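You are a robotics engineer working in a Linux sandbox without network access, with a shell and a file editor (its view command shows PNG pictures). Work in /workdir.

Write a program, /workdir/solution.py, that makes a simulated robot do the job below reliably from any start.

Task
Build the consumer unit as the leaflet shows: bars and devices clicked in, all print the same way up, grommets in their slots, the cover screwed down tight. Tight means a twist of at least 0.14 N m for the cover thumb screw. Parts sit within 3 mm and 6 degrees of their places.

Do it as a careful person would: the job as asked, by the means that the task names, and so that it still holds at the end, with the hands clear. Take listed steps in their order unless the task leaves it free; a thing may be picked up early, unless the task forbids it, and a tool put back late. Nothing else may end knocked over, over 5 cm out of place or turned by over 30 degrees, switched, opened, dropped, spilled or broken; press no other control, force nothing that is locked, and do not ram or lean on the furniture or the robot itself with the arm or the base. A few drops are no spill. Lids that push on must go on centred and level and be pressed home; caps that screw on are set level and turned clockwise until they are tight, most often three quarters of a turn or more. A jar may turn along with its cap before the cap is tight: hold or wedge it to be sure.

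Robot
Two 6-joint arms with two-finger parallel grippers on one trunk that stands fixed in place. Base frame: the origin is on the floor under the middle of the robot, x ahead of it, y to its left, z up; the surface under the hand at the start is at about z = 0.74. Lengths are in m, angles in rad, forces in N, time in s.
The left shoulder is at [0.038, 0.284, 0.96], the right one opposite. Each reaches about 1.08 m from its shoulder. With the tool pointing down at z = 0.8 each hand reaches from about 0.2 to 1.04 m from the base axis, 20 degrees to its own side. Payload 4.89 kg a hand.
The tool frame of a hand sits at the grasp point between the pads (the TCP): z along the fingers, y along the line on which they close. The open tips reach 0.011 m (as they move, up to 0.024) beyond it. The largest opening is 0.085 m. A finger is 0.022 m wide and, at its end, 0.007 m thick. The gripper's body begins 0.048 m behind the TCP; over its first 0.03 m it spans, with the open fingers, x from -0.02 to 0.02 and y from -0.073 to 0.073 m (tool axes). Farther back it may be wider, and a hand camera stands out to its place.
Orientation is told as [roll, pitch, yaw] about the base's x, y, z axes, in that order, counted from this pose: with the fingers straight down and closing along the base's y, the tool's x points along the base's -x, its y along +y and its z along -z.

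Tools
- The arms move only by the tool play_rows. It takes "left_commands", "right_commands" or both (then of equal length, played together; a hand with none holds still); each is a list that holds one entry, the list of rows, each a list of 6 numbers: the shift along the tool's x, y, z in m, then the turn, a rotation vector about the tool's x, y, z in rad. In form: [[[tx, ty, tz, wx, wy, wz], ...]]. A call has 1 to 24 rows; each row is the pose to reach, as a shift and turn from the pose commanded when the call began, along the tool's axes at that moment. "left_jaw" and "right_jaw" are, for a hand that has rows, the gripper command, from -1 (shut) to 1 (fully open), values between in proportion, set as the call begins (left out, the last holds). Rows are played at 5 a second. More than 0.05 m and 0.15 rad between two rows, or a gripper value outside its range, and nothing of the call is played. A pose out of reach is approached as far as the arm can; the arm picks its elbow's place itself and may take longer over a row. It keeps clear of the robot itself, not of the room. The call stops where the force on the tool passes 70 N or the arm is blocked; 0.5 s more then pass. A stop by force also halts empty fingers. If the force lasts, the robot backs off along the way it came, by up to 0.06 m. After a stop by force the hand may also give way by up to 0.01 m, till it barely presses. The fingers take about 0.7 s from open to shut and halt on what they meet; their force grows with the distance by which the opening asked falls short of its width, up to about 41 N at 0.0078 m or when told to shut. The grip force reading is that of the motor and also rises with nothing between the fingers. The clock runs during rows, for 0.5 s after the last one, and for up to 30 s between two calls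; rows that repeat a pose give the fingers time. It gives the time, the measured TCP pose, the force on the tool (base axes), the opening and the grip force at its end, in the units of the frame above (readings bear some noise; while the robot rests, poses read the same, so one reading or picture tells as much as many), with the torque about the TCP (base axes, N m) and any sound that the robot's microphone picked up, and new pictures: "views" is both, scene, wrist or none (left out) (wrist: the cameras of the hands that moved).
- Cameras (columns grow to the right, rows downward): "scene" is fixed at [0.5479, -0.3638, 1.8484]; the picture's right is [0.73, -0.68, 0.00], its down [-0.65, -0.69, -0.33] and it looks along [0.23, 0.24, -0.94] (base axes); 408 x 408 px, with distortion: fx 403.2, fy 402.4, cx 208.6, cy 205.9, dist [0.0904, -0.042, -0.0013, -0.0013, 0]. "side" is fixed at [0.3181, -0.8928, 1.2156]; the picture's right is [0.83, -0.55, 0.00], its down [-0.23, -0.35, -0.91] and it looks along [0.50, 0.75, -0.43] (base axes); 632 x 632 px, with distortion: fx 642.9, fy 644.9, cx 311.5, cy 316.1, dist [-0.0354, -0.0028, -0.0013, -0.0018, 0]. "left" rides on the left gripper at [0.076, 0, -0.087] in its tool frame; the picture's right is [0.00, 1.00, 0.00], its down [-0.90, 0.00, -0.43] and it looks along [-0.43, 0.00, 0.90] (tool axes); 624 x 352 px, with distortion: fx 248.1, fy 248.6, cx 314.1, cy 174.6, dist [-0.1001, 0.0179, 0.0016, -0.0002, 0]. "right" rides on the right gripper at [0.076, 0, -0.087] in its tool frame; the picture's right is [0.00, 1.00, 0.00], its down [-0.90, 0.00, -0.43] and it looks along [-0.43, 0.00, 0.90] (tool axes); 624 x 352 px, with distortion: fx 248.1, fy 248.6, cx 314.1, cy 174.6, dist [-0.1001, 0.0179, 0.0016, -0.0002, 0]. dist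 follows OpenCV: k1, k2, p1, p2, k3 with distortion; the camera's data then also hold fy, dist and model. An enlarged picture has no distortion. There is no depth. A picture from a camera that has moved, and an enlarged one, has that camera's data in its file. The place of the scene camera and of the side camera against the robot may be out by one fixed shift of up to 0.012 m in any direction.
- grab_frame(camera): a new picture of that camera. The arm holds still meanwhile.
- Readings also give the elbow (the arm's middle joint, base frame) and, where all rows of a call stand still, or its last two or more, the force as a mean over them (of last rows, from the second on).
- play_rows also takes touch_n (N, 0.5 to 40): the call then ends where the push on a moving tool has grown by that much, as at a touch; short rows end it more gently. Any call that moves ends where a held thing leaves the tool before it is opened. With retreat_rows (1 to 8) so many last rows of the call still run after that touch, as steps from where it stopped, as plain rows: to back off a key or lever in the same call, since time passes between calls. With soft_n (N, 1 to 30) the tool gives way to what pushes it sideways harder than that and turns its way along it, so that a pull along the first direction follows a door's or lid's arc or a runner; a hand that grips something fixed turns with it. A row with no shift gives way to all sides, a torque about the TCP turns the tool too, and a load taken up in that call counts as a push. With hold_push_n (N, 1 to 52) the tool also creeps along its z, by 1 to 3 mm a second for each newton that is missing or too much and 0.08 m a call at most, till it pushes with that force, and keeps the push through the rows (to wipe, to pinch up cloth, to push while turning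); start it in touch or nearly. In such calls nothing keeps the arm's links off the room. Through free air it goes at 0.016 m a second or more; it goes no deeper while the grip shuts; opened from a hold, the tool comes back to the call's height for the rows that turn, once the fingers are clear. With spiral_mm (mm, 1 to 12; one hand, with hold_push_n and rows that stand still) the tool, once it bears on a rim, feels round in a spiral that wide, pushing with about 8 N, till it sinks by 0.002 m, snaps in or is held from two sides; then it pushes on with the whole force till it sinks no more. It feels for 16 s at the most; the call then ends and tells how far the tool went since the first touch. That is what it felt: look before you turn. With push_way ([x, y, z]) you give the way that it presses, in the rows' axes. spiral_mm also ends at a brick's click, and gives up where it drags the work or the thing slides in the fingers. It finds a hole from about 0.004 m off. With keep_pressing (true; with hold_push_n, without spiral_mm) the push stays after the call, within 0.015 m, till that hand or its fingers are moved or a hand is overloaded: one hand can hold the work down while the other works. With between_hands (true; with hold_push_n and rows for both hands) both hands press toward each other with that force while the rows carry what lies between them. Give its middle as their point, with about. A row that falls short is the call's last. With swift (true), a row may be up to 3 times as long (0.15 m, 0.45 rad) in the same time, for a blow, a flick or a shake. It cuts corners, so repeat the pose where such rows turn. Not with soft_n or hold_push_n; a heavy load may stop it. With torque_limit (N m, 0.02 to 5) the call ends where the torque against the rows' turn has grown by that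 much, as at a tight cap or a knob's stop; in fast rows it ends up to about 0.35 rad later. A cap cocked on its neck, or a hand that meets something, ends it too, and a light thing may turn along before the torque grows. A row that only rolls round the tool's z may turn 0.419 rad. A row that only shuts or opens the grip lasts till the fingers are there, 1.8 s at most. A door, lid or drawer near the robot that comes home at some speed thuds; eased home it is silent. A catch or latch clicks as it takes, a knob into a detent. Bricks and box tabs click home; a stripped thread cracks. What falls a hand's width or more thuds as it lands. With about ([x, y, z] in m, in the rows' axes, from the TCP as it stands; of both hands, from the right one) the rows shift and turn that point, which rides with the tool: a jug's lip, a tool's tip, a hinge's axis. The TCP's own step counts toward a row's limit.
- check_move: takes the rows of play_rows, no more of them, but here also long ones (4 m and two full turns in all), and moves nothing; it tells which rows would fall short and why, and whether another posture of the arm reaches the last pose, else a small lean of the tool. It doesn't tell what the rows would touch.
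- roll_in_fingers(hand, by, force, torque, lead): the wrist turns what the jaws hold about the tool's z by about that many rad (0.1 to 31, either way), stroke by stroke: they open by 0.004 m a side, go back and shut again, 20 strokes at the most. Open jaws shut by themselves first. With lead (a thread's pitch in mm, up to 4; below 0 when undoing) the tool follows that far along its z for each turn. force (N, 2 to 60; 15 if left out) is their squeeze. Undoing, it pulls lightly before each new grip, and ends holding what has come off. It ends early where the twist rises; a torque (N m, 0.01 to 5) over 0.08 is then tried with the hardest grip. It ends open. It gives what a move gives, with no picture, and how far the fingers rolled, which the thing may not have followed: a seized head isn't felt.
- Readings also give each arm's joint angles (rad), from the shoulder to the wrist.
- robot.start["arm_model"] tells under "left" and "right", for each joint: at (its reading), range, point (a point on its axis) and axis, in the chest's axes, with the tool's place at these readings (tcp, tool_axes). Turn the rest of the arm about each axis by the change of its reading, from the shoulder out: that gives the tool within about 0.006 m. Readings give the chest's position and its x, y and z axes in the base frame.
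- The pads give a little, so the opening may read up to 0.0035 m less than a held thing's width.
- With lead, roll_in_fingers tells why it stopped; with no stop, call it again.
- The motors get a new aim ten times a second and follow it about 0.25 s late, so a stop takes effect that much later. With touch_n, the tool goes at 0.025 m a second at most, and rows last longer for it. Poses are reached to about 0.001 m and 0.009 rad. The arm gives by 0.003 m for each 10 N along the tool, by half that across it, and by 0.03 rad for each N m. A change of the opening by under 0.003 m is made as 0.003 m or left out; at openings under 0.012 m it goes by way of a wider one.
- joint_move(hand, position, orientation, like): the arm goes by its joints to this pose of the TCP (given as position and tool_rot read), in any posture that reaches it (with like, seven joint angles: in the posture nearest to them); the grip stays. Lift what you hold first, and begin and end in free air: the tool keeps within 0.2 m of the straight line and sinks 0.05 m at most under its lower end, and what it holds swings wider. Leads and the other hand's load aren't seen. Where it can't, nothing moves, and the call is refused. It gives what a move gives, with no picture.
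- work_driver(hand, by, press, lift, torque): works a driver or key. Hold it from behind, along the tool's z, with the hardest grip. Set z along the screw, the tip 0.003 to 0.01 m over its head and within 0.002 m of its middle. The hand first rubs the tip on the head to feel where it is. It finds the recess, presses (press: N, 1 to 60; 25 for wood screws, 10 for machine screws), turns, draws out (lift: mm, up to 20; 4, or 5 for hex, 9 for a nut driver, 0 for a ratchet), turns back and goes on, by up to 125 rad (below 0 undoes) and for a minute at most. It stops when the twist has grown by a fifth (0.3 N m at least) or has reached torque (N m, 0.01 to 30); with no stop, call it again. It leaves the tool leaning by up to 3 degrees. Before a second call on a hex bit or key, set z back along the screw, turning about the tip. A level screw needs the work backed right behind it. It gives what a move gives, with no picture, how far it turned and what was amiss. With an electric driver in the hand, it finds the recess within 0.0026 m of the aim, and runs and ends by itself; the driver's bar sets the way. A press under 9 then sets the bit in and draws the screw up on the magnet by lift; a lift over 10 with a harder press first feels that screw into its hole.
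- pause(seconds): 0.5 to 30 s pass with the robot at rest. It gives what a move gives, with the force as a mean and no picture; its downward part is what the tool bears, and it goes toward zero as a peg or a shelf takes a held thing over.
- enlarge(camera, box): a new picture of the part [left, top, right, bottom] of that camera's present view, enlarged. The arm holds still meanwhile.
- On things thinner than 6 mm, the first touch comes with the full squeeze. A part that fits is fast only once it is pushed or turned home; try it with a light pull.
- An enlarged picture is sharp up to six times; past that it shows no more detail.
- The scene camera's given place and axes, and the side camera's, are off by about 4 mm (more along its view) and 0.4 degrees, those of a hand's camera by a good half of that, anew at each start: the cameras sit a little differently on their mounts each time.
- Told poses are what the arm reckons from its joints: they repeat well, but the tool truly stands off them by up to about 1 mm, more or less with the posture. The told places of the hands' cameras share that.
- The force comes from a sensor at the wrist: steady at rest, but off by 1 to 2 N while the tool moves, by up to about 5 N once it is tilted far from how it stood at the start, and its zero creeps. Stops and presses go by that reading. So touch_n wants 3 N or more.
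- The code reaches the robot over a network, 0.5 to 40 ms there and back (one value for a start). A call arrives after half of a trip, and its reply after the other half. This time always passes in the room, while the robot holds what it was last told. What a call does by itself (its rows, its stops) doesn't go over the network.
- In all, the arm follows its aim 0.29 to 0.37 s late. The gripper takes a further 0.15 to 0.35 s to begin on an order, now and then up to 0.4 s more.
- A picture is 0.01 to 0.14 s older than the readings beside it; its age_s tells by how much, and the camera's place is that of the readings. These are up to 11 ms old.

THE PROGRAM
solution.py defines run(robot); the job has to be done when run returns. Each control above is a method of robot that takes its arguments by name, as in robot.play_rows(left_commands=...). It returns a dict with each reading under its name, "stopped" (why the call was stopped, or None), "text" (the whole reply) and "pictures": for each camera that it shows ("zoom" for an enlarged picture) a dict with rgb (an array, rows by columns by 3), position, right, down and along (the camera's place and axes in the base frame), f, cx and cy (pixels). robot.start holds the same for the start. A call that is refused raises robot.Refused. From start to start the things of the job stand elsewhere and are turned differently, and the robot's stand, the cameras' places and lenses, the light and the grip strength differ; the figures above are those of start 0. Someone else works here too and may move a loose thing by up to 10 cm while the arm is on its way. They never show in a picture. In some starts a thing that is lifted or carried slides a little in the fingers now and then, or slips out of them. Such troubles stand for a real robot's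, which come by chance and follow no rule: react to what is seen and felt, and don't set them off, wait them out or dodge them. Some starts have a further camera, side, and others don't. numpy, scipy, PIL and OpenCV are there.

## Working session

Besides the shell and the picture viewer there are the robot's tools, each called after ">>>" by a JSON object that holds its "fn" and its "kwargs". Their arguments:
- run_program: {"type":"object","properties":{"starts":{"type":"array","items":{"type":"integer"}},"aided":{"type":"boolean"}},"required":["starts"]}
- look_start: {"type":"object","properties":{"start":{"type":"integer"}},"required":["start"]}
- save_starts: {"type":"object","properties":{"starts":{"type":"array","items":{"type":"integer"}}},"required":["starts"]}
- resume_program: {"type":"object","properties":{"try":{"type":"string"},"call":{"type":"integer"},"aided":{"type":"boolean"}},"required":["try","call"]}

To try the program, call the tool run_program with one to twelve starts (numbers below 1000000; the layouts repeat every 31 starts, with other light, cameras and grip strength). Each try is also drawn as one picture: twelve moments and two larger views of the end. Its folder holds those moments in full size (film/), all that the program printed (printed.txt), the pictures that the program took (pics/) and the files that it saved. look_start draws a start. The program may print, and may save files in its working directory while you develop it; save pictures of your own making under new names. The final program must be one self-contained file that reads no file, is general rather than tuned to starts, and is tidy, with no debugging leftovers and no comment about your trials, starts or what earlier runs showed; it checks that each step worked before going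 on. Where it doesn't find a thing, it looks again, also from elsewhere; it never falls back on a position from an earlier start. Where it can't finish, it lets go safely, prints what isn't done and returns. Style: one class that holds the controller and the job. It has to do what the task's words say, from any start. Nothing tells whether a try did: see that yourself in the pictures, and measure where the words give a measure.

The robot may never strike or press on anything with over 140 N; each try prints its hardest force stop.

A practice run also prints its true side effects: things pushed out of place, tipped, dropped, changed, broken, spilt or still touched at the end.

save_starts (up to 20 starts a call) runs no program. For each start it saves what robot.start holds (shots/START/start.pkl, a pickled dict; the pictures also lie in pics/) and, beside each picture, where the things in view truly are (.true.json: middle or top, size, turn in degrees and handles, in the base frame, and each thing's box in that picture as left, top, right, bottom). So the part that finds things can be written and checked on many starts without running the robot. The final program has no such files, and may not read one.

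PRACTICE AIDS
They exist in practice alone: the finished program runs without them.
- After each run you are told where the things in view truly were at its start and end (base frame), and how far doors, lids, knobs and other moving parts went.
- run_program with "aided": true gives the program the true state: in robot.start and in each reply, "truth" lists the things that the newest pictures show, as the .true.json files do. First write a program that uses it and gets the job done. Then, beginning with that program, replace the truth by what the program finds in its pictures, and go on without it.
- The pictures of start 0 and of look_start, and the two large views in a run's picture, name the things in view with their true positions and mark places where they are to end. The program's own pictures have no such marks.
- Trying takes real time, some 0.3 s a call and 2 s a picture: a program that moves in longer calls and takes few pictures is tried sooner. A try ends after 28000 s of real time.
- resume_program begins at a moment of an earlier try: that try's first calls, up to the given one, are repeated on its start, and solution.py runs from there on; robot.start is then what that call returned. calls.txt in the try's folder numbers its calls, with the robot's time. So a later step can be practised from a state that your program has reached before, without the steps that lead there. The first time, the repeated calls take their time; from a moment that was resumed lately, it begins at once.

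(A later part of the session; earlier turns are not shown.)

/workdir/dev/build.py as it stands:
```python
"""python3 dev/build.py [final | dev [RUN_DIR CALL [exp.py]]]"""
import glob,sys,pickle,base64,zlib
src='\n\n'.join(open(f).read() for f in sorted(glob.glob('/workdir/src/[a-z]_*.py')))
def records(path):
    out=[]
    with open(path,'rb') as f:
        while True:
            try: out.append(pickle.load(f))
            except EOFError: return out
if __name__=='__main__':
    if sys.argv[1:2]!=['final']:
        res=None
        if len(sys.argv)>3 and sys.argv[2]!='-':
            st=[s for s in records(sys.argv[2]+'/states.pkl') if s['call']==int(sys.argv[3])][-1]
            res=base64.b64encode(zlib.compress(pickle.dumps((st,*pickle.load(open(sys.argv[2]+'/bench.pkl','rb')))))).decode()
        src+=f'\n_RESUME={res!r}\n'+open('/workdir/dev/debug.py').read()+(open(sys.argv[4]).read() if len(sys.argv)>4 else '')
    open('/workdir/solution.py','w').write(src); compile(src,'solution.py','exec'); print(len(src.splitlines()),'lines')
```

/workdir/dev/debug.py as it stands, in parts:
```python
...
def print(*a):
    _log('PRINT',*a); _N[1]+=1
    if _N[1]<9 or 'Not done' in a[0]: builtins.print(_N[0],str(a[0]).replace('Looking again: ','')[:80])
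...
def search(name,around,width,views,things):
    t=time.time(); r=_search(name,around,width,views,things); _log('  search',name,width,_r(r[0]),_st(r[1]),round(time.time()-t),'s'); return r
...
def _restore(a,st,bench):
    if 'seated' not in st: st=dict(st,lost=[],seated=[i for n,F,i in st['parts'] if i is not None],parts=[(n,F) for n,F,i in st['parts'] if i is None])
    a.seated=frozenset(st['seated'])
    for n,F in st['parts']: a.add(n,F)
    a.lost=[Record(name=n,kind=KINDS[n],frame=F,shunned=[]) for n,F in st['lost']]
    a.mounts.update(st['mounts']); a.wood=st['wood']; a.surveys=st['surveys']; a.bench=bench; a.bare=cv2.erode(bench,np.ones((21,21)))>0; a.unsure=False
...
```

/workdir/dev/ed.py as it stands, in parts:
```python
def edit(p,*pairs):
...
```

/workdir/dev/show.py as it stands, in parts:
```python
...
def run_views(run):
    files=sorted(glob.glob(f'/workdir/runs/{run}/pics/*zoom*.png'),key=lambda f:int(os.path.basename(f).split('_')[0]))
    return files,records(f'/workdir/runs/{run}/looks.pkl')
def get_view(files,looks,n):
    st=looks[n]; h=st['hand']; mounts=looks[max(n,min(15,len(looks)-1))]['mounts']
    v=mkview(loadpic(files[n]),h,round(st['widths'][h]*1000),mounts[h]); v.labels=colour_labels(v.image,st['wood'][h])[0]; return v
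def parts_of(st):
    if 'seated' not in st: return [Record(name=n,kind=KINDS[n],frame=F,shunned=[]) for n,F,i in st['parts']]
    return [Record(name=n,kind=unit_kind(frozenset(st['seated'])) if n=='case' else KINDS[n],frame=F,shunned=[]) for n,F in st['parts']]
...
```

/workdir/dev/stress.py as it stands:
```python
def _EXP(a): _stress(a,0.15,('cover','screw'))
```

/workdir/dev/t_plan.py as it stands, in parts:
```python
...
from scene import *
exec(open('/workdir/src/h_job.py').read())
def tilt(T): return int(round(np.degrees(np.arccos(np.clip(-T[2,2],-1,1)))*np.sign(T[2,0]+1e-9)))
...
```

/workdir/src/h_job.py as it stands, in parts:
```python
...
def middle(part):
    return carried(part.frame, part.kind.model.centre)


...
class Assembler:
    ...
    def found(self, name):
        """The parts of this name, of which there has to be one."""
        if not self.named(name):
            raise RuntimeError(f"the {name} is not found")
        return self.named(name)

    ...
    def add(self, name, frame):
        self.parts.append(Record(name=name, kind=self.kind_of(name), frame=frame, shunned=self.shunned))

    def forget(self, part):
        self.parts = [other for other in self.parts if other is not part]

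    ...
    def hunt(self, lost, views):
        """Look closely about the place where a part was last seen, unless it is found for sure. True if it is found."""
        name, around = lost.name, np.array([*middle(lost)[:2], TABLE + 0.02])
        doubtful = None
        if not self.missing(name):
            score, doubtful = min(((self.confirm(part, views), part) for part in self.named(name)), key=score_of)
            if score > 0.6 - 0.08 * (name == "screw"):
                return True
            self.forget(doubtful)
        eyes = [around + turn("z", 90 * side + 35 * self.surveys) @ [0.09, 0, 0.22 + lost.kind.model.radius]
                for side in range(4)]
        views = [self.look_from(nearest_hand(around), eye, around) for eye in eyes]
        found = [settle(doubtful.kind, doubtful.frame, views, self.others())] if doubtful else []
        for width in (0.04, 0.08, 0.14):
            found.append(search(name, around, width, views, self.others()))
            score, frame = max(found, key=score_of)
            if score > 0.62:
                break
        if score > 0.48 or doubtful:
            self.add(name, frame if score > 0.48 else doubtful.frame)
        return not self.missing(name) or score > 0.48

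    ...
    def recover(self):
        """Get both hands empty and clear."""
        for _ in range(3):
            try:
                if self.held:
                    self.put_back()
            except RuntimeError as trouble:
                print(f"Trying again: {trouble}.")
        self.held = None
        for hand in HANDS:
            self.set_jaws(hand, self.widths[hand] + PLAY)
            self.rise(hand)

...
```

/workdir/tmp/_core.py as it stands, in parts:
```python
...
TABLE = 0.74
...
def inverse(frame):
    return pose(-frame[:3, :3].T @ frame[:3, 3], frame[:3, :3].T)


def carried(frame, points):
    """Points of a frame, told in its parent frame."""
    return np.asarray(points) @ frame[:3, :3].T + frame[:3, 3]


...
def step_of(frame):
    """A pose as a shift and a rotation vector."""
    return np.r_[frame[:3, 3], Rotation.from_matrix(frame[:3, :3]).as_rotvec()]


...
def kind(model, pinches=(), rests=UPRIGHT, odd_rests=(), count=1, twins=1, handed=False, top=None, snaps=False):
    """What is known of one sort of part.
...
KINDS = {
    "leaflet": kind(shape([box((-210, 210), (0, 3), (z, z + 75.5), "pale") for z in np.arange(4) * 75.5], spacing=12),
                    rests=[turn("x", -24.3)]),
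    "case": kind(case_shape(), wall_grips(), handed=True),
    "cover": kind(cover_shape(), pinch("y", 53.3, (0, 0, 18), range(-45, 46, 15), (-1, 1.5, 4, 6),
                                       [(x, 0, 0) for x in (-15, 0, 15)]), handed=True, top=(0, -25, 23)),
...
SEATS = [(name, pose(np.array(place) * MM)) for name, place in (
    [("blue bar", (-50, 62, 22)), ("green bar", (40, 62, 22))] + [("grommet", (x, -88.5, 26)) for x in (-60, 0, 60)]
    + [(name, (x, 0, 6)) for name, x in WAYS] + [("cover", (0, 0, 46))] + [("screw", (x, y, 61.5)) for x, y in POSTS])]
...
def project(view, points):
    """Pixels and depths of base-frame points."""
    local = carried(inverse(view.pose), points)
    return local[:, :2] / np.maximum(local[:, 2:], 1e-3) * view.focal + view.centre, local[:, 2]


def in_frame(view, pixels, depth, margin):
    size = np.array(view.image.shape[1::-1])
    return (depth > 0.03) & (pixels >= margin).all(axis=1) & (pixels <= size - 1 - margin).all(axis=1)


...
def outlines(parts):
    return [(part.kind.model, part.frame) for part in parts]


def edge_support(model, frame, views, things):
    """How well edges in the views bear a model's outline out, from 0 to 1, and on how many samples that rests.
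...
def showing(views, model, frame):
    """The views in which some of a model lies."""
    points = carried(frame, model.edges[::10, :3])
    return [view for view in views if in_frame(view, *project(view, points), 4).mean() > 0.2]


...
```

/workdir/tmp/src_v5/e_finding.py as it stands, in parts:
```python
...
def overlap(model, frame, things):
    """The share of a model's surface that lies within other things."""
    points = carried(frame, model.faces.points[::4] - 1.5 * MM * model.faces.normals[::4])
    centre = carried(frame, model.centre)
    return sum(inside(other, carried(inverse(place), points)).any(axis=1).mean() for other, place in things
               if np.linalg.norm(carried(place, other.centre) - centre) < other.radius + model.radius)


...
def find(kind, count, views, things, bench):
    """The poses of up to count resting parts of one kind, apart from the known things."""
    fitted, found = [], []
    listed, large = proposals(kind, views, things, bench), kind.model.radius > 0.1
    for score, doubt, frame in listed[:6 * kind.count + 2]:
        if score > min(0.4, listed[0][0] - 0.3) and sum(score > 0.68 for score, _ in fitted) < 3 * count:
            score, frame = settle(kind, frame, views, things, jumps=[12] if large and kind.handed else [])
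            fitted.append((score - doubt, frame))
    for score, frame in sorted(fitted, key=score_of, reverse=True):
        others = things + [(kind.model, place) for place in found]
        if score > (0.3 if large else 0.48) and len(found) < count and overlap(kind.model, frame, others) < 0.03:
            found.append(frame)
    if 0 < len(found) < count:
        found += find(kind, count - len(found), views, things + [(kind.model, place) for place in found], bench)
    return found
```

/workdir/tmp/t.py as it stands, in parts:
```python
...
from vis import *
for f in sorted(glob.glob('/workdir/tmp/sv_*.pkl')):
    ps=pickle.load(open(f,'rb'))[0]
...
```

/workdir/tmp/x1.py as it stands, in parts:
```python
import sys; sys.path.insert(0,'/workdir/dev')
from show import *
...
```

View /workdir/tmp/v.png

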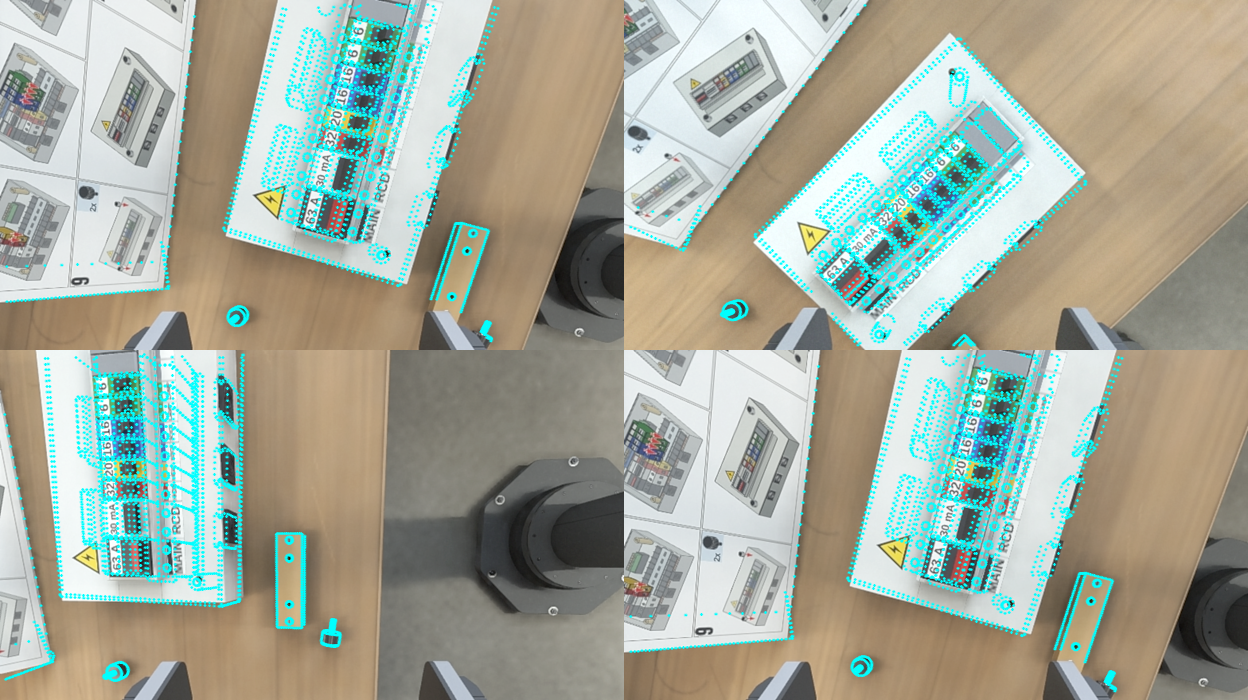

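```bash
cd /workdir && grep -n -E "hunt|search|PRINT|INJECT|draw_out|recover " runs/020_start7/log.txt | cut -c1-210 | tail -42; echo; grep -n -E "hunt|search|PRINT|INJECT|draw_out|recover " runs/020_start2/log.txt | cut -c1-230 | grep -B3 -A3 "blue breaker" | head -40
```

```text
751:2128   4485 PRINT Looking again: the screw is not found.
752:2168   4560   search screw 0.04 0.4 [542.2 12.0 774.4][-1.1 -8.2 105.4] 5 s
753:2168   4560   search screw 0.08 0.41 [502.6 -37.8 759.3][10.5 -5.3 58.7] 5 s
754:2168   4560   search screw 0.14 0.42 [544.5 9.7 779.4][11.8 36.8 -85.1] 5 s
755:2168   4560  hunt #806..810 screw last [571.6 -73.1 742.9] False 23 s []
758:2168   4560 PRINT Looking again: the screw is not found.
759:2209   4635   search screw 0.04 0.47 [456.3 -85.7 745.8][5.7 8.3 86.9] 5 s
760:2209   4635   search screw 0.08 0.46 [472.3 -103.0 746.1][-12.3 14.9 -26.6] 5 s
761:2209   4635   search screw 0.14 0.44 [467.7 -102.9 744.6][-18.0 15.6 -26.9] 5 s
762:2209   4635  hunt #824..828 screw last [571.6 -73.1 742.9] False 23 s []
765:2209   4635 PRINT Looking again: the screw is not found.
766:2250   4708   search screw 0.04 0.44 [492.4 -61.0 735.5][12.9 5.5 104.3] 5 s
767:2250   4708   search screw 0.08 0.43 [492.4 -61.1 735.6][2.3 11.5 -4.2] 5 s
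768:2250   4708   search screw 0.14 0.45 [495.4 -63.6 740.0][5.3 6.7 122.8] 5 s
769:2250   4708  hunt #842..846 screw last [571.6 -73.1 742.9] False 23 s []
772:2250   4708 PRINT Looking again: the screw is not found.
773:2290   4784   search screw 0.04 0.44 [486.5 -26.3 743.4][15.2 0.6 9.4] 5 s
774:2290   4784   search screw 0.08 0.44 [485.9 -26.0 742.6][16.1 2.1 11.1] 5 s
775:2290   4784   search screw 0.14 0.45 [485.6 -26.1 743.5][9.0 17.4 -84.1] 5 s
776:2290   4784  hunt #860..864 screw last [571.6 -73.1 742.9] False 23 s []
779:2290   4784 PRINT Looking again: the screw is not found.
780:2331   4861   search screw 0.04 0.44 [480.9 -82.1 760.0][-10.0 -2.7 -125.1] 5 s
781:2331   4861   search screw 0.08 0.46 [481.1 -82.1 759.8][-4.9 6.2 18.5] 5 s
782:2331   4861   search screw 0.14 0.46 [481.0 -81.6 760.6][5.4 7.5 108.5] 5 s
783:2331   4861  hunt #878..882 screw last [571.6 -73.1 742.9] False 22 s []
786:2331   4861 PRINT Looking again: the screw is not found.
787:2372   4937   search screw 0.04 0.44 [477.3 -48.5 743.9][3.2 0.7 115.6] 5 s
788:2372   4937   search screw 0.08 0.44 [509.0 -52.5 740.9][-11.9 7.5 -155.3] 5 s
789:2372   4937   search screw 0.14 0.44 [480.3 -46.9 748.9][27.0 -8.1 94.3] 5 s
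790:2372   4937  hunt #896..900 screw last [571.6 -73.1 742.9] False 23 s []
793:2372   4937 PRINT Looking again: the screw is not found.
794:2412   5013   search screw 0.04 0.46 [454.7 -92.1 743.4][-3.7 9.1 75.8] 5 s
795:2412   5013   search screw 0.08 0.45 [452.9 -91.7 742.9][9.7 14.4 93.8] 5 s
796:2412   5013   search screw 0.14 0.45 [453.1 -91.7 744.1][12.1 17.1 92.8] 5 s
797:2412   5013  hunt #914..918 screw last [571.6 -73.1 742.9] False 24 s []
800:2412   5013 PRINT Looking again: the screw is not found.
801:2452   5082   search screw 0.04 0.45 [488.7 -66.7 741.1][3.4 6.5 37.9] 5 s
802:2452   5082   search screw 0.08 0.44 [488.4 -67.3 741.2][7.6 10.6 102.4] 5 s
803:2452   5082   search screw 0.14 0.45 [488.4 -66.5 740.3][8.7 4.2 108.5] 5 s
804:2452   5082  hunt #932..936 screw last [571.6 -73.1 742.9] False 23 s []
807:2452   5082 PRINT Looking again: the screw is not found.
808:2452   5082 PRINT Not done: the screw and all that follows it.

160: 365    728 recover red breaker w 0.0533 at [892.4 143.5 877.4]
162: 408    802   search red breaker 0.04 0.78 [891.5 144.4 747.5][0.0 -0.3 -92.3] 6 s
163: 408    802  hunt #103..107 red breaker last [892.4 143.5 877.4] True 29 s ['[891.5 144.4 747.5][0.0 -0.3 -92.3]']
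208: 478    944 INJECT blue breaker 1 9 [845.8 -165.5 874.4]
209: 479    946 PRINT Looking again: the blue breaker slipped in the fingers.
210: 479    946 recover blue breaker w 0.0533 at [890.5 -60.0 879.4]
213: 520   1010   search blue breaker 0.04 0.32 [837.5 87.0 747.7][85.3 78.5 74.0] 9 s
214: 520   1010   search blue breaker 0.08 0.49 [1060.4 -145.2 794.3][90.7 -115.0 -8.1] 6 s
215: 520   1010   search blue breaker 0.14 0.32 [838.4 95.6 747.2][94.7 67.7 76.9] 10 s
216: 520   1010  hunt #134..138 blue breaker last [890.5 -60.0 879.4] True 38 s ['[1060.4 -145.2 794.3][90.7 -115.0 -8.1]']
217: 520   1010  hunt #138..138 blank last [1020.4 -229.5 748.8] True 0 s ['[739.4 -115.4 748.8][110.5 29.4 -110.5]', '[1040.8 -260.3 748.8][-110.7 29.1 110.7]']
220: 520   1010  draw_out blue breaker at [1042.2 -154.8 763.7]
221: 520   1010 PRINT Looking again: the top of the blue breaker cannot be reached.
223: 561   1088   search blue breaker 0.04 0.82 [1056.3 -180.7 780.2][12.2 -103.9 -89.3] 6 s
224: 561   1088  hunt #152..156 blue breaker last [1042.2 -154.8 763.7] True 16 s ['[1056.3 -180.7 780.2][12.2 -103.9 -89.3]']
227: 561   1088  draw_out blue breaker at [1033.8 -151.5 780.1]
228: 561   1088 PRINT Looking again: the top of the blue breaker cannot be reached.
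231: 593   1138  draw_out blue breaker at [1034.2 -151.7 780.1]
232: 593   1138 PRINT Looking again: the top of the blue breaker cannot be reached.
235: 626   1195  draw_out blue breaker at [1033.3 -152.4 780.1]
239: 633   1220 PRINT Looking again: there was no way to take the blue breaker.
241: 666   1269  hunt #198..198 blue breaker last [986.3 -169.5 780.1] True 0 s ['[1043.2 -194.5 780.0][34.6 -106.7 -106.7]']
270: 719   1379 PRINT Looking again: the green breaker slipped in the fingers.
271: 719   1379 recover green breaker w 0.0 at [888.2 64.4 878.1]
273: 763   1453   search green breaker 0.04 0.49 [971.4 -25.2 807.7][103.3 101.1 8.5] 7 s
```

```bash
cd /workdir && ls tmp/sv_* | wc -l && cat > tmp/x2.py <<'E'
import sys; sys.path.insert(0,'/workdir/dev')
from show import *
import collections
R=collections.defaultdict(list)
for f in sorted(glob.glob('/workdir/tmp/sv_*.pkl'))[:12]:
    run=os.path.basename(f)[3:-4]
    parts,mounts,bench,poses=pickle.load(open(f,'rb'))
    files,looks=run_views(run)
    views=[get_view(files,looks,n) for n in range(14)]
    for v,p in zip(views,poses): v.pose=p
    P=[Record(name=n,kind=KINDS[n],frame=F) for n,F in parts]
    for p in P:
        m=p.kind.model; vs=showing(views,m,p.frame)
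        pts=carried(p.frame,m.edges[::10,:3])
        R[p.name].append((edge_support(m,p.frame,vs,outlines([q for q in P if q is not p]))[1]/m.radius,len(vs),max(in_frame(v,*project(v,pts),4).mean() for v in views)))
for n,r in R.items(): r=np.array(r); print(n,round(KINDS[n].model.radius,3),r.min(axis=0).round(2),np.median(r,axis=0).round(2))
E
python3 tmp/x2.py
```

```text
16
leaflet 0.259 [494.86   4.     0.33] [645.64   5.     0.35]
case 0.164 [15380.18     4.       0.81] [18851.36     6.       0.96]
cover 0.163 [8852.99    4.      0.81] [11754.81     5.5      1.  ]
isolator 0.057 [11064.5     3.      1. ] [15539.24     5.       1.  ]
RCD 0.057 [7935.67    3.      1.  ] [14708.96     5.       1.  ]
red breaker 0.055 [10964.64     3.       1.  ] [13397.19     4.       1.  ]
yellow breaker 0.055 [12453.22     5.       1.  ] [16356.2     6.      1. ]
blue breaker 0.055 [8858.85    4.      1.  ] [14114.25     5.       1.  ]
green breaker 0.055 [11091.72     4.       1.  ] [13342.73     5.       1.  ]
blank 0.053 [8062.58    3.      1.  ] [11827.65     5.       1.  ]
blue bar 0.031 [14343.36     4.       1.  ] [15825.51     5.       1.  ]
green bar 0.031 [10741.58     4.       1.  ] [15586.45     5.       1.  ]
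stand 0.054 [10621.67     3.       1.  ] [12093.8     4.      1. ]
grommet 0.022 [9810.97    3.      1.  ] [16366.69     4.       1.  ]
screw 0.02 [11565.95     3.       1.  ] [15303.42     4.       1.  ]
```

```bash
cd /workdir && cat > tmp/e1.py <<'E'
import sys; sys.path.insert(0,'/workdir/dev')
from ed import edit
edit('/workdir/src/e_finding.py',
('''        if score > (0.3 if large else 0.48) and len(found) < count and overlap(kind.model, frame, others) < 0.03:
            found.append(frame)
''','''        if score > (0.3 if large else 0.48) and len(found) < count and overlap(kind.model, frame, others) < 0.03:
            if kind is KINDS["leaflet"] or edge_support(kind.model, frame, views, others)[1] > 1500 * kind.model.radius:
                found.append(frame)
'''))
edit('/workdir/src/h_job.py',
('''frame=frame, shunned=self.shunned))''','''frame=frame, shunned=self.shunned, hunts=0))'''),
('''        """Look closely about the place where a part was last seen, unless it is found for sure. True if it is found."""
        name, around = lost.name, np.array([*middle(lost)[:2], TABLE + 0.02])
        doubtful = None
''','''        """Look closely for a part that is not found for sure: where it was last seen, or in the case. True if found."""
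        name, doubtful = lost.name, None
'''),
('''            self.forget(doubtful)
''','''            self.forget(doubtful)
        lost.hunts += 1
        around = np.array([*middle(lost if lost.hunts % 3 or doubtful else self.case)[:2], TABLE + 0.02])
'''))
edit('/workdir/dev/debug.py',("frame=F,shunned=[]) for n,F in st['lost']","frame=F,shunned=[],hunts=0) for n,F in st['lost']"))
E
python3 tmp/e1.py && cat > tmp/x1.py <<'E'
import sys,time; sys.path.insert(0,'/workdir/dev')
from show import *
run='020_start31'
files,looks=run_views(run)
views=[get_view(files,looks,n) for n in range(273,287)]
P=parts_of(looks[287]); bench=pickle.load(open(f'/workdir/runs/{run}/bench.pkl','rb'))[0]
c=[p for p in P if p.name=='cover'][0]; oth=outlines([p for p in P if p is not c])
print('find',find(c.kind,1,views,oth,bench))
case=[p for p in P if p.name=='case'][0]
F=case.frame@SEATS[15][1]; vs=showing(views,c.kind.model,F)[:4]
for k in range(3):
    s,G=search('cover',np.array([.829,-.008,TABLE+.02]),0.04,vs,oth); print(s,np.round(step_of(inverse(F)@G),4))
E
python3 tmp/x1.py
```

```text
find []
0.7738072494965966 [-0.0001  0.0014  0.0006  0.0009  0.0007  0.0473]
0.7746143062744918 [-0.0001  0.0014  0.0007  0.0003  0.0011  0.0474]
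0.7736896393319123 [-0.0001  0.0014  0.0006  0.0009  0.0007  0.0473]
```

```bash
cd /workdir && sed -i 's/print(f"Trying again: {trouble}.")/print(f"Setting it down failed: {trouble}.")/' src/h_job.py && python3 dev/build.py dev - 0 dev/stress.py
```

```text
1987 lines
```

>>> {"fn": "run_program", "kwargs": {"starts": [62,63,64,67,68,69,71,73], "aided": true}}

```text
start 62: the program ran to its end; ended at 3231 s after 1724 calls; force stops 0; side effects: none; picture: runs/021_start62/film.png
truly, at the start (base frame, m): consumer unit case middle [0.846, -0.007, 0.767], turned -90.0 degrees; cable entry grommet middle [0.68, 0.428, 0.754], turned -22.0 degrees; cable entry grommet middle [0.671, 0.288, 0.754], turned 132.0 degrees; cable entry grommet middle [0.612, 0.06, 0.754], turned -50.0 degrees; consumer unit cover middle [0.841, 0.303, 0.751], turned -106.0 degrees; main isolator middle [1.0, -0.438, 0.758], turned -128.0 degrees; residual current device middle [0.64, -0.264, 0.758], turned 28.0 degrees; red plug-on breaker middle [0.949, -0.314, 0.777], turned -81.0 degrees; yellow plug-on breaker middle [0.822, -0.392, 0.777], turned -84.0 degrees; blue plug-on breaker middle [0.8, -0.225, 0.777], turned -90.0 degrees; blue plug-on breaker middle [0.763, -0.326, 0.777], turned -97.0 degrees; green plug-on breaker middle [0.927, -0.253, 0.777], turned -71.0 degrees; green plug-on breaker middle [0.791, -0.277, 0.777], turned -88.0 degrees; grey way blank middle [0.672, -0.123, 0.749], turned 4.0 degrees; grey way blank middle [0.763, -0.53, 0.749], turned 18.0 degrees; blue neutral bar middle [0.711, -0.421, 0.747], turned -179.0 degrees
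truly, at the end (base frame, m): consumer unit case middle [0.828, -0.008, 0.767], turned -90.0 degrees; cable entry grommet middle [0.739, 0.052, 0.78], turned -89.0 degrees; cable entry grommet middle [0.74, -0.068, 0.78], turned -90.0 degrees; cable entry grommet middle [0.74, -0.008, 0.78], turned -89.0 degrees; consumer unit cover middle [0.829, -0.008, 0.797], turned -90.0 degrees; main isolator middle [0.828, 0.082, 0.783], turned -90.0 degrees; residual current device middle [0.828, 0.046, 0.783], turned -90.0 degrees; red plug-on breaker middle [0.828, 0.019, 0.783], turned -89.0 degrees; yellow plug-on breaker middle [0.828, 0.001, 0.783], turned -90.0 degrees; blue plug-on breaker middle [0.828, -0.035, 0.783], turned -89.0 degrees; blue plug-on breaker middle [0.828, -0.017, 0.783], turned -89.0 degrees; green plug-on breaker middle [0.829, -0.071, 0.783], turned -90.0 degrees; green plug-on breaker middle [0.828, -0.053, 0.783], turned -90.0 degrees; grey way blank middle [0.829, -0.107, 0.779], turned -89.0 degrees; grey way blank middle [0.829, -0.089, 0.779], turned -89.0 degrees; blue neutral bar middle [0.89, 0.043, 0.775], turned -90.0 degrees
43 the blue bar slipped in the fingers.
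150 the green bar slipped in the fingers.
152 Setting it down failed: the green bar slipped in the fingers.
255 the grommet slipped in the fingers.
623 the screw slipped in the fingers.
681 the cover slipped in the fingers.
763 the screw slipped in the fingers.
812 there was no way to take the screw.
1720 Not done: the screw and all that follows it.
seated 17 troubles 33 real 3119

start 63: the program ran to its end; ended at 3397 s after 1697 calls; force stops 0; side effects: none; picture: runs/021_start63/film.png
truly, at the start (base frame, m): consumer unit case middle [0.85, 0.03, 0.767], turned -90.0 degrees; cable entry grommet middle [0.761, 0.217, 0.754], turned -100.0 degrees; cable entry grommet middle [0.733, 0.398, 0.754], turned -148.0 degrees; cable entry grommet middle [0.62, 0.344, 0.754], turned 51.0 degrees; consumer unit cover middle [0.914, 0.376, 0.751], turned -84.0 degrees; main isolator middle [1.014, -0.298, 0.758], turned 94.0 degrees; residual current device middle [0.639, -0.04, 0.758], turned 2.0 degrees; red plug-on breaker middle [0.923, -0.194, 0.777], turned -106.0 degrees; yellow plug-on breaker middle [0.721, -0.381, 0.777], turned -109.0 degrees; blue plug-on breaker middle [0.904, -0.141, 0.777], turned -95.0 degrees; blue plug-on breaker middle [0.789, -0.298, 0.777], turned -93.0 degrees; green plug-on breaker middle [0.913, -0.29, 0.777], turned -105.0 degrees; green plug-on breaker middle [0.8, -0.151, 0.777], turned -79.0 degrees; grey way blank middle [0.826, -0.453, 0.749], turned 73.0 degrees; grey way blank middle [0.646, -0.293, 0.749], turned -77.0 degrees; blue neutral bar middle [0.798, -0.21, 0.747], turned -166.0 degrees
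truly, at the end (base frame, m): consumer unit case middle [0.823, 0.024, 0.767], turned -90.0 degrees; cable entry grommet middle [0.735, -0.036, 0.78], turned -90.0 degrees; cable entry grommet middle [0.735, 0.024, 0.78], turned -90.0 degrees; cable entry grommet middle [0.735, 0.084, 0.78], turned 90.0 degrees; consumer unit cover middle [0.824, 0.024, 0.797], turned -90.0 degrees; main isolator middle [0.823, 0.114, 0.783], turned -90.0 degrees; residual current device middle [0.823, 0.078, 0.783], turned -90.0 degrees; red plug-on breaker middle [0.823, 0.051, 0.783], turned -90.0 degrees; yellow plug-on breaker middle [0.823, 0.033, 0.783], turned -90.0 degrees; blue plug-on breaker middle [0.823, -0.003, 0.783], turned -90.0 degrees; blue plug-on breaker middle [0.823, 0.015, 0.783], turned -90.0 degrees; green plug-on breaker middle [0.824, -0.039, 0.783], turned -90.0 degrees; green plug-on breaker middle [0.823, -0.021, 0.783], turned -90.0 degrees; grey way blank middle [0.824, -0.075, 0.779], turned -90.0 degrees; grey way blank middle [0.824, -0.057, 0.779], turned -89.0 degrees; blue neutral bar middle [0.885, 0.074, 0.775], turned -90.0 degrees
105 the green bar slipped in the fingers.
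168 the green bar slipped in the fingers.
324 the isolator slipped in the fingers.
465 the blue breaker slipped in the fingers.
656 the cover slipped in the fingers.
735 the screw slipped in the fingers.
816 there was no way to take the screw.
854 there was no way to take the screw.
1693 Not done: the screw and all that follows it.
seated 17 troubles 27 real 3412

start 64: the program ran to its end; ended at 6686 s after 2864 calls; force stops 0; side effects: none; picture: runs/021_start64/film.png
truly, at the start (base frame, m): consumer unit case middle [0.889, 0.117, 0.767], turned -92.0 degrees; cable entry grommet middle [0.713, 0.47, 0.754], turned -71.0 degrees; cable entry grommet middle [0.703, 0.102, 0.754], turned 68.0 degrees; cable entry grommet middle [0.73, 0.561, 0.754], turned -116.0 degrees; consumer unit cover middle [0.919, 0.465, 0.751], turned -75.0 degrees; main isolator middle [1.076, -0.333, 0.758], turned 13.0 degrees; residual current device middle [0.709, -0.003, 0.758], turned -160.0 degrees; red plug-on breaker middle [0.92, -0.112, 0.777], turned -81.0 degrees; yellow plug-on breaker middle [0.832, -0.276, 0.777], turned -102.0 degrees; blue plug-on breaker middle [0.852, -0.045, 0.777], turned -91.0 degrees; blue plug-on breaker middle [0.824, -0.195, 0.777], turned -90.0 degrees; green plug-on breaker middle [0.924, -0.224, 0.777], turned -97.0 degrees; green plug-on breaker middle [0.82, -0.135, 0.777], turned -90.0 degrees; grey way blank middle [0.71, -0.131, 0.749], turned 30.0 degrees; grey way blank middle [1.019, -0.229, 0.749], turned -32.0 degrees; blue neutral bar middle [0.731, -0.232, 0.747], turned -72.0 degrees
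truly, at the end (base frame, m): consumer unit case middle [0.821, 0.019, 0.767], turned -93.0 degrees; cable entry grommet middle [0.73, -0.036, 0.784], turned 87.0 degrees; cable entry grommet middle [0.733, 0.024, 0.78], turned -93.0 degrees; cable entry grommet middle [0.737, 0.084, 0.78], turned -93.0 degrees; consumer unit cover middle [0.822, 0.02, 0.8], turned -93.0 degrees; main isolator middle [0.826, 0.109, 0.783], turned -93.0 degrees; residual current device middle [0.824, 0.073, 0.783], turned -93.0 degrees; red plug-on breaker middle [0.823, 0.046, 0.783], turned -93.0 degrees; yellow plug-on breaker middle [0.822, 0.028, 0.783], turned -93.0 degrees; blue plug-on breaker middle [0.821, 0.01, 0.783], turned -93.0 degrees; blue plug-on breaker middle [0.82, -0.008, 0.783], turned -93.0 degrees; green plug-on breaker middle [0.818, -0.044, 0.783], turned -93.0 degrees; green plug-on breaker middle [0.819, -0.026, 0.783], turned -93.0 degrees; grey way blank middle [0.817, -0.062, 0.779], turned -93.0 degrees; grey way blank middle [0.816, -0.08, 0.779], turned -93.0 degrees; blue neutral bar middle [0.886, 0.066, 0.775], turned -93.0 degrees
39 the blue bar is not where it was.
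101 the blue bar slipped in the fingers.
223 the green bar slipped in the fingers.
298 the grommet slipped in the fingers.
343 the grommet slipped in the fingers.
435 the grommet slipped in the fingers.
438 Setting it down failed: the grommet slipped in the fingers.
811 the screw slipped in the fingers.
2859 Not done: the screw and all that follows it.
seated 18 troubles 38 real 6341

start 67: the program ran to its end; ended at 3232 s after 1681 calls; force stops 0; side effects: none; picture: runs/021_start67/film.png
truly, at the start (base frame, m): consumer unit case middle [0.855, 0.092, 0.767], turned -84.0 degrees; cable entry grommet middle [0.644, 0.516, 0.754], turned 178.0 degrees; cable entry grommet middle [0.701, 0.096, 0.754], turned -102.0 degrees; cable entry grommet middle [0.738, 0.273, 0.754], turned -40.0 degrees; consumer unit cover middle [0.87, 0.484, 0.751], turned 95.0 degrees; main isolator middle [0.993, -0.3, 0.758], turned -96.0 degrees; residual current device middle [0.734, -0.006, 0.758], turned 3.0 degrees; red plug-on breaker middle [0.885, -0.207, 0.777], turned -75.0 degrees; yellow plug-on breaker middle [0.829, -0.317, 0.777], turned -122.0 degrees; blue plug-on breaker middle [0.852, -0.098, 0.777], turned -73.0 degrees; blue plug-on breaker middle [0.766, -0.238, 0.777], turned -70.0 degrees; green plug-on breaker middle [0.878, -0.253, 0.777], turned -93.0 degrees; green plug-on breaker middle [0.767, -0.177, 0.777], turned -97.0 degrees; grey way blank middle [0.974, -0.165, 0.749], turned 84.0 degrees; grey way blank middle [0.624, -0.255, 0.749], turned -156.0 degrees; blue neutral bar middle [0.687, -0.115, 0.747], turned 41.0 degrees
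truly, at the end (base frame, m): consumer unit case middle [0.807, 0.025, 0.767], turned -84.0 degrees; cable entry grommet middle [0.712, 0.077, 0.78], turned -84.0 degrees; cable entry grommet middle [0.725, -0.043, 0.78], turned 96.0 degrees; cable entry grommet middle [0.719, 0.017, 0.78], turned -84.0 degrees; consumer unit cover middle [0.807, 0.025, 0.797], turned -84.0 degrees; main isolator middle [0.798, 0.115, 0.783], turned -84.0 degrees; residual current device middle [0.801, 0.079, 0.783], turned -84.0 degrees; red plug-on breaker middle [0.804, 0.052, 0.783], turned -84.0 degrees; yellow plug-on breaker middle [0.806, 0.034, 0.783], turned -84.0 degrees; blue plug-on breaker middle [0.809, -0.001, 0.783], turned -84.0 degrees; blue plug-on breaker middle [0.808, 0.016, 0.783], turned -84.0 degrees; green plug-on breaker middle [0.813, -0.037, 0.783], turned -84.0 degrees; green plug-on breaker middle [0.811, -0.019, 0.783], turned -84.0 degrees; grey way blank middle [0.817, -0.073, 0.779], turned -84.0 degrees; grey way blank middle [0.815, -0.055, 0.779], turned -84.0 degrees; blue neutral bar middle [0.863, 0.081, 0.775], turned 96.0 degrees
234 the isolator slipped in the fingers.
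455 the green breaker slipped in the fingers.
584 the blank slipped in the fingers.
630 the blank slipped in the fingers.
714 the cover slipped in the fingers.
782 the screw slipped in the fingers.
852 the screw slipped in the fingers.
907 there was no way to take the screw.
1677 Not done: the screw and all that follows it.
seated 17 troubles 29 real 3204

start 68: the program ran to its end; ended at 3519 s after 1806 calls; force stops 0; side effects: none; picture: runs/021_start68/film.png
truly, at the start (base frame, m): consumer unit case middle [0.903, 0.141, 0.767], turned -96.0 degrees; cable entry grommet middle [0.722, 0.555, 0.754], turned -168.0 degrees; cable entry grommet middle [0.773, 0.332, 0.754], turned 39.0 degrees; cable entry grommet middle [0.717, 0.43, 0.754], turned -137.0 degrees; consumer unit cover middle [0.905, 0.444, 0.751], turned -91.0 degrees; main isolator middle [0.728, -0.383, 0.758], turned 24.0 degrees; residual current device middle [0.834, -0.048, 0.777], turned -78.0 degrees; red plug-on breaker middle [1.008, -0.141, 0.777], turned -59.0 degrees; yellow plug-on breaker middle [0.793, -0.275, 0.777], turned -87.0 degrees; blue plug-on breaker middle [0.961, -0.07, 0.777], turned -108.0 degrees; blue plug-on breaker middle [0.819, -0.21, 0.777], turned -66.0 degrees; green plug-on breaker middle [1.048, -0.216, 0.777], turned -67.0 degrees; green plug-on breaker middle [0.813, -0.126, 0.777], turned -63.0 degrees; grey way blank middle [0.696, 0.155, 0.749], turned 90.0 degrees; grey way blank middle [0.697, -0.126, 0.749], turned 95.0 degrees; blue neutral bar middle [0.678, -0.267, 0.747], turned -43.0 degrees
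truly, at the end (base frame, m): consumer unit case middle [0.825, 0.054, 0.767], turned -95.0 degrees; cable entry grommet middle [0.737, 0.062, 0.78], turned 85.0 degrees; cable entry grommet middle [0.731, 0.002, 0.78], turned 84.0 degrees; cable entry grommet middle [0.742, 0.122, 0.78], turned -95.0 degrees; consumer unit cover middle [0.825, 0.054, 0.797], turned -95.0 degrees; main isolator middle [0.833, 0.144, 0.783], turned -95.0 degrees; residual current device middle [0.83, 0.108, 0.783], turned -95.0 degrees; red plug-on breaker middle [0.828, 0.081, 0.783], turned -95.0 degrees; yellow plug-on breaker middle [0.826, 0.063, 0.783], turned -95.0 degrees; blue plug-on breaker middle [0.822, 0.027, 0.783], turned -95.0 degrees; blue plug-on breaker middle [0.824, 0.045, 0.783], turned -95.0 degrees; green plug-on breaker middle [0.819, -0.009, 0.783], turned -95.0 degrees; green plug-on breaker middle [0.821, 0.009, 0.783], turned -95.0 degrees; grey way blank middle [0.816, -0.045, 0.779], turned -95.0 degrees; grey way blank middle [0.817, -0.027, 0.779], turned -95.0 degrees; blue neutral bar middle [0.891, 0.098, 0.775], turned 85.0 degrees
216 the isolator is not where it was.
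345 the red breaker slipped in the fingers.
424 the red breaker slipped in the fingers.
647 the green breaker slipped in the fingers.
759 the screw slipped in the fingers.
804 the screw slipped in the fingers.
880 the cover slipped in the fingers.
922 the case is not found.
1802 Not done: the screw and all that follows it.
seated 17 troubles 30 real 3446

start 69: the program ran to its end; ended at 3035 s after 1596 calls; force stops 0; side effects: none; picture: runs/021_start69/film.png
truly, at the start (base frame, m): consumer unit case middle [0.861, -0.006, 0.767], turned -87.0 degrees; cable entry grommet middle [0.658, 0.192, 0.754], turned -138.0 degrees; cable entry grommet middle [0.637, -0.178, 0.754], turned 45.0 degrees; cable entry grommet middle [0.671, 0.262, 0.754], turned 110.0 degrees; consumer unit cover middle [0.865, 0.325, 0.751], turned -96.0 degrees; main isolator middle [0.998, -0.483, 0.758], turned -120.0 degrees; residual current device middle [0.611, -0.286, 0.758], turned 24.0 degrees; red plug-on breaker middle [0.872, -0.279, 0.777], turned -85.0 degrees; yellow plug-on breaker middle [0.838, -0.451, 0.777], turned -111.0 degrees; blue plug-on breaker middle [0.932, -0.191, 0.777], turned -110.0 degrees; blue plug-on breaker middle [0.745, -0.345, 0.777], turned -73.0 degrees; green plug-on breaker middle [0.852, -0.354, 0.777], turned -79.0 degrees; green plug-on breaker middle [0.766, -0.291, 0.777], turned -89.0 degrees; grey way blank middle [0.664, -0.509, 0.749], turned 31.0 degrees; grey way blank middle [0.726, -0.204, 0.749], turned 85.0 degrees; blue neutral bar middle [0.623, 0.082, 0.747], turned -68.0 degrees
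truly, at the end (base frame, m): consumer unit case middle [0.833, -0.023, 0.767], turned -88.0 degrees; cable entry grommet middle [0.747, -0.086, 0.78], turned 92.0 degrees; cable entry grommet middle [0.745, -0.026, 0.78], turned -89.0 degrees; cable entry grommet middle [0.743, 0.034, 0.78], turned -88.0 degrees; consumer unit cover middle [0.834, -0.024, 0.797], turned -88.0 degrees; main isolator middle [0.83, 0.067, 0.783], turned -88.0 degrees; residual current device middle [0.831, 0.031, 0.783], turned -88.0 degrees; red plug-on breaker middle [0.832, 0.004, 0.783], turned -88.0 degrees; yellow plug-on breaker middle [0.833, -0.014, 0.783], turned -88.0 degrees; blue plug-on breaker middle [0.834, -0.05, 0.783], turned -88.0 degrees; blue plug-on breaker middle [0.833, -0.032, 0.783], turned -88.0 degrees; green plug-on breaker middle [0.835, -0.086, 0.783], turned -88.0 degrees; green plug-on breaker middle [0.835, -0.068, 0.783], turned -88.0 degrees; grey way blank middle [0.836, -0.122, 0.779], turned -88.0 degrees; grey way blank middle [0.836, -0.104, 0.779], turned -88.0 degrees; blue neutral bar middle [0.894, 0.029, 0.775], turned 92.0 degrees
87 the green bar slipped in the fingers.
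351 the red breaker slipped in the fingers.
545 the blank slipped in the fingers.
655 the screw slipped in the fingers.
731 the cover slipped in the fingers.
799 the screw slipped in the fingers.
881 the screw slipped in the fingers.
921 there was no way to take the screw.
1592 Not done: the screw and all that follows it.
seated 17 troubles 27 real 2870

start 71: the program ran to its end; ended at 2628 s after 1380 calls; force stops 0; side effects: none; picture: runs/021_start71/film.png
truly, at the start (base frame, m): consumer unit case middle [0.847, -0.025, 0.767], turned -81.0 degrees; cable entry grommet middle [0.687, 0.302, 0.754], turned -25.0 degrees; cable entry grommet middle [0.637, 0.415, 0.754], turned 5.0 degrees; cable entry grommet middle [0.612, 0.026, 0.754], turned -51.0 degrees; consumer unit cover middle [0.898, 0.341, 0.751], turned 89.0 degrees; main isolator middle [1.013, -0.38, 0.758], turned -72.0 degrees; residual current device middle [0.664, -0.372, 0.758], turned -12.0 degrees; red plug-on breaker middle [0.888, -0.364, 0.777], turned -95.0 degrees; yellow plug-on breaker middle [0.768, -0.437, 0.777], turned -109.0 degrees; blue plug-on breaker middle [0.847, -0.219, 0.777], turned -69.0 degrees; blue plug-on breaker middle [0.773, -0.37, 0.777], turned -86.0 degrees; green plug-on breaker middle [0.867, -0.438, 0.777], turned -72.0 degrees; green plug-on breaker middle [0.773, -0.323, 0.777], turned -95.0 degrees; grey way blank middle [0.885, -0.279, 0.773], turned -90.0 degrees; grey way blank middle [0.952, -0.555, 0.749], turned 153.0 degrees; blue neutral bar middle [0.625, -0.111, 0.747], turned 155.0 degrees
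truly, at the end (base frame, m): consumer unit case middle [0.82, -0.023, 0.767], turned -82.0 degrees; cable entry grommet middle [0.741, -0.094, 0.78], turned -82.0 degrees; cable entry grommet middle [0.724, 0.024, 0.78], turned -82.0 degrees; cable entry grommet middle [0.732, -0.035, 0.78], turned -82.0 degrees; consumer unit cover middle [0.849, 0.338, 0.758], turned 68.0 degrees; main isolator middle [0.807, 0.066, 0.783], turned -82.0 degrees; residual current device middle [0.812, 0.03, 0.783], turned -82.0 degrees; red plug-on breaker middle [0.816, 0.004, 0.783], turned -82.0 degrees; yellow plug-on breaker middle [0.818, -0.014, 0.783], turned -82.0 degrees; blue plug-on breaker middle [0.823, -0.05, 0.783], turned -82.0 degrees; blue plug-on breaker middle [0.821, -0.032, 0.783], turned -82.0 degrees; green plug-on breaker middle [0.828, -0.085, 0.783], turned -82.0 degrees; green plug-on breaker middle [0.826, -0.068, 0.783], turned -82.0 degrees; grey way blank middle [0.831, -0.103, 0.779], turned -82.0 degrees; grey way blank middle [0.834, -0.121, 0.779], turned -81.0 degrees; blue neutral bar middle [0.874, 0.035, 0.775], turned 98.0 degrees
301 the yellow breaker slipped in the fingers.
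379 the yellow breaker is not home in its seat.
490 the green breaker slipped in the fingers.
669 the cover slipped in the fingers.
719 the fingers met something on their way to the cover.
768 the fingers met something on their way to the cover.
818 the fingers met something on their way to the cover.
867 the fingers met something on their way to the cover.
1376 Not done: the cover and all that follows it.
seated 15 troubles 18 real 2698

start 73: the program ran to its end; ended at 2977 s after 1590 calls; force stops 0; side effects: none; picture: runs/021_start73/film.png
truly, at the start (base frame, m): consumer unit case middle [0.852, 0.053, 0.767], turned -94.0 degrees; cable entry grommet middle [0.693, 0.245, 0.754], turned -18.0 degrees; cable entry grommet middle [0.61, 0.223, 0.754], turned -2.0 degrees; cable entry grommet middle [0.627, 0.11, 0.754], turned 82.0 degrees; consumer unit cover middle [0.835, 0.391, 0.751], turned -91.0 degrees; main isolator middle [1.034, -0.301, 0.758], turned -70.0 degrees; residual current device middle [0.676, -0.41, 0.758], turned 157.0 degrees; red plug-on breaker middle [0.911, -0.226, 0.777], turned -75.0 degrees; yellow plug-on breaker middle [0.834, -0.346, 0.777], turned -88.0 degrees; blue plug-on breaker middle [0.883, -0.151, 0.777], turned -58.0 degrees; blue plug-on breaker middle [0.725, -0.288, 0.777], turned -64.0 degrees; green plug-on breaker middle [0.861, -0.301, 0.777], turned -75.0 degrees; green plug-on breaker middle [0.774, -0.238, 0.777], turned -89.0 degrees; grey way blank middle [0.617, -0.293, 0.749], turned 163.0 degrees; grey way blank middle [0.686, -0.027, 0.749], turned 60.0 degrees; blue neutral bar middle [0.818, -0.411, 0.747], turned 20.0 degrees
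truly, at the end (base frame, m): consumer unit case middle [0.825, 0.035, 0.767], turned -94.0 degrees; cable entry grommet middle [0.737, 0.042, 0.78], turned -94.0 degrees; cable entry grommet middle [0.741, 0.102, 0.78], turned -94.0 degrees; cable entry grommet middle [0.733, -0.019, 0.78], turned 86.0 degrees; consumer unit cover middle [0.825, 0.035, 0.797], turned -94.0 degrees; main isolator middle [0.831, 0.125, 0.783], turned -94.0 degrees; residual current device middle [0.829, 0.089, 0.783], turned -94.0 degrees; red plug-on breaker middle [0.827, 0.062, 0.783], turned -94.0 degrees; yellow plug-on breaker middle [0.825, 0.044, 0.783], turned -94.0 degrees; blue plug-on breaker middle [0.823, 0.008, 0.783], turned -94.0 degrees; blue plug-on breaker middle [0.824, 0.026, 0.783], turned -94.0 degrees; green plug-on breaker middle [0.82, -0.028, 0.783], turned -94.0 degrees; green plug-on breaker middle [0.821, -0.01, 0.783], turned -94.0 degrees; grey way blank middle [0.818, -0.064, 0.779], turned -94.0 degrees; grey way blank middle [0.819, -0.046, 0.779], turned -94.0 degrees; blue neutral bar middle [0.89, 0.08, 0.775], turned -94.0 degrees
103 the green bar slipped in the fingers.
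144 the fingers met something on their way to the green bar.
189 the green bar slipped in the fingers.
371 the isolator is not where it was.
579 the green breaker slipped in the fingers.
727 the cover slipped in the fingers.
803 the screw slipped in the fingers.
848 the screw slipped in the fingers.
1586 Not done: the screw and all that follows it.
seated 17 troubles 29 real 2846
```

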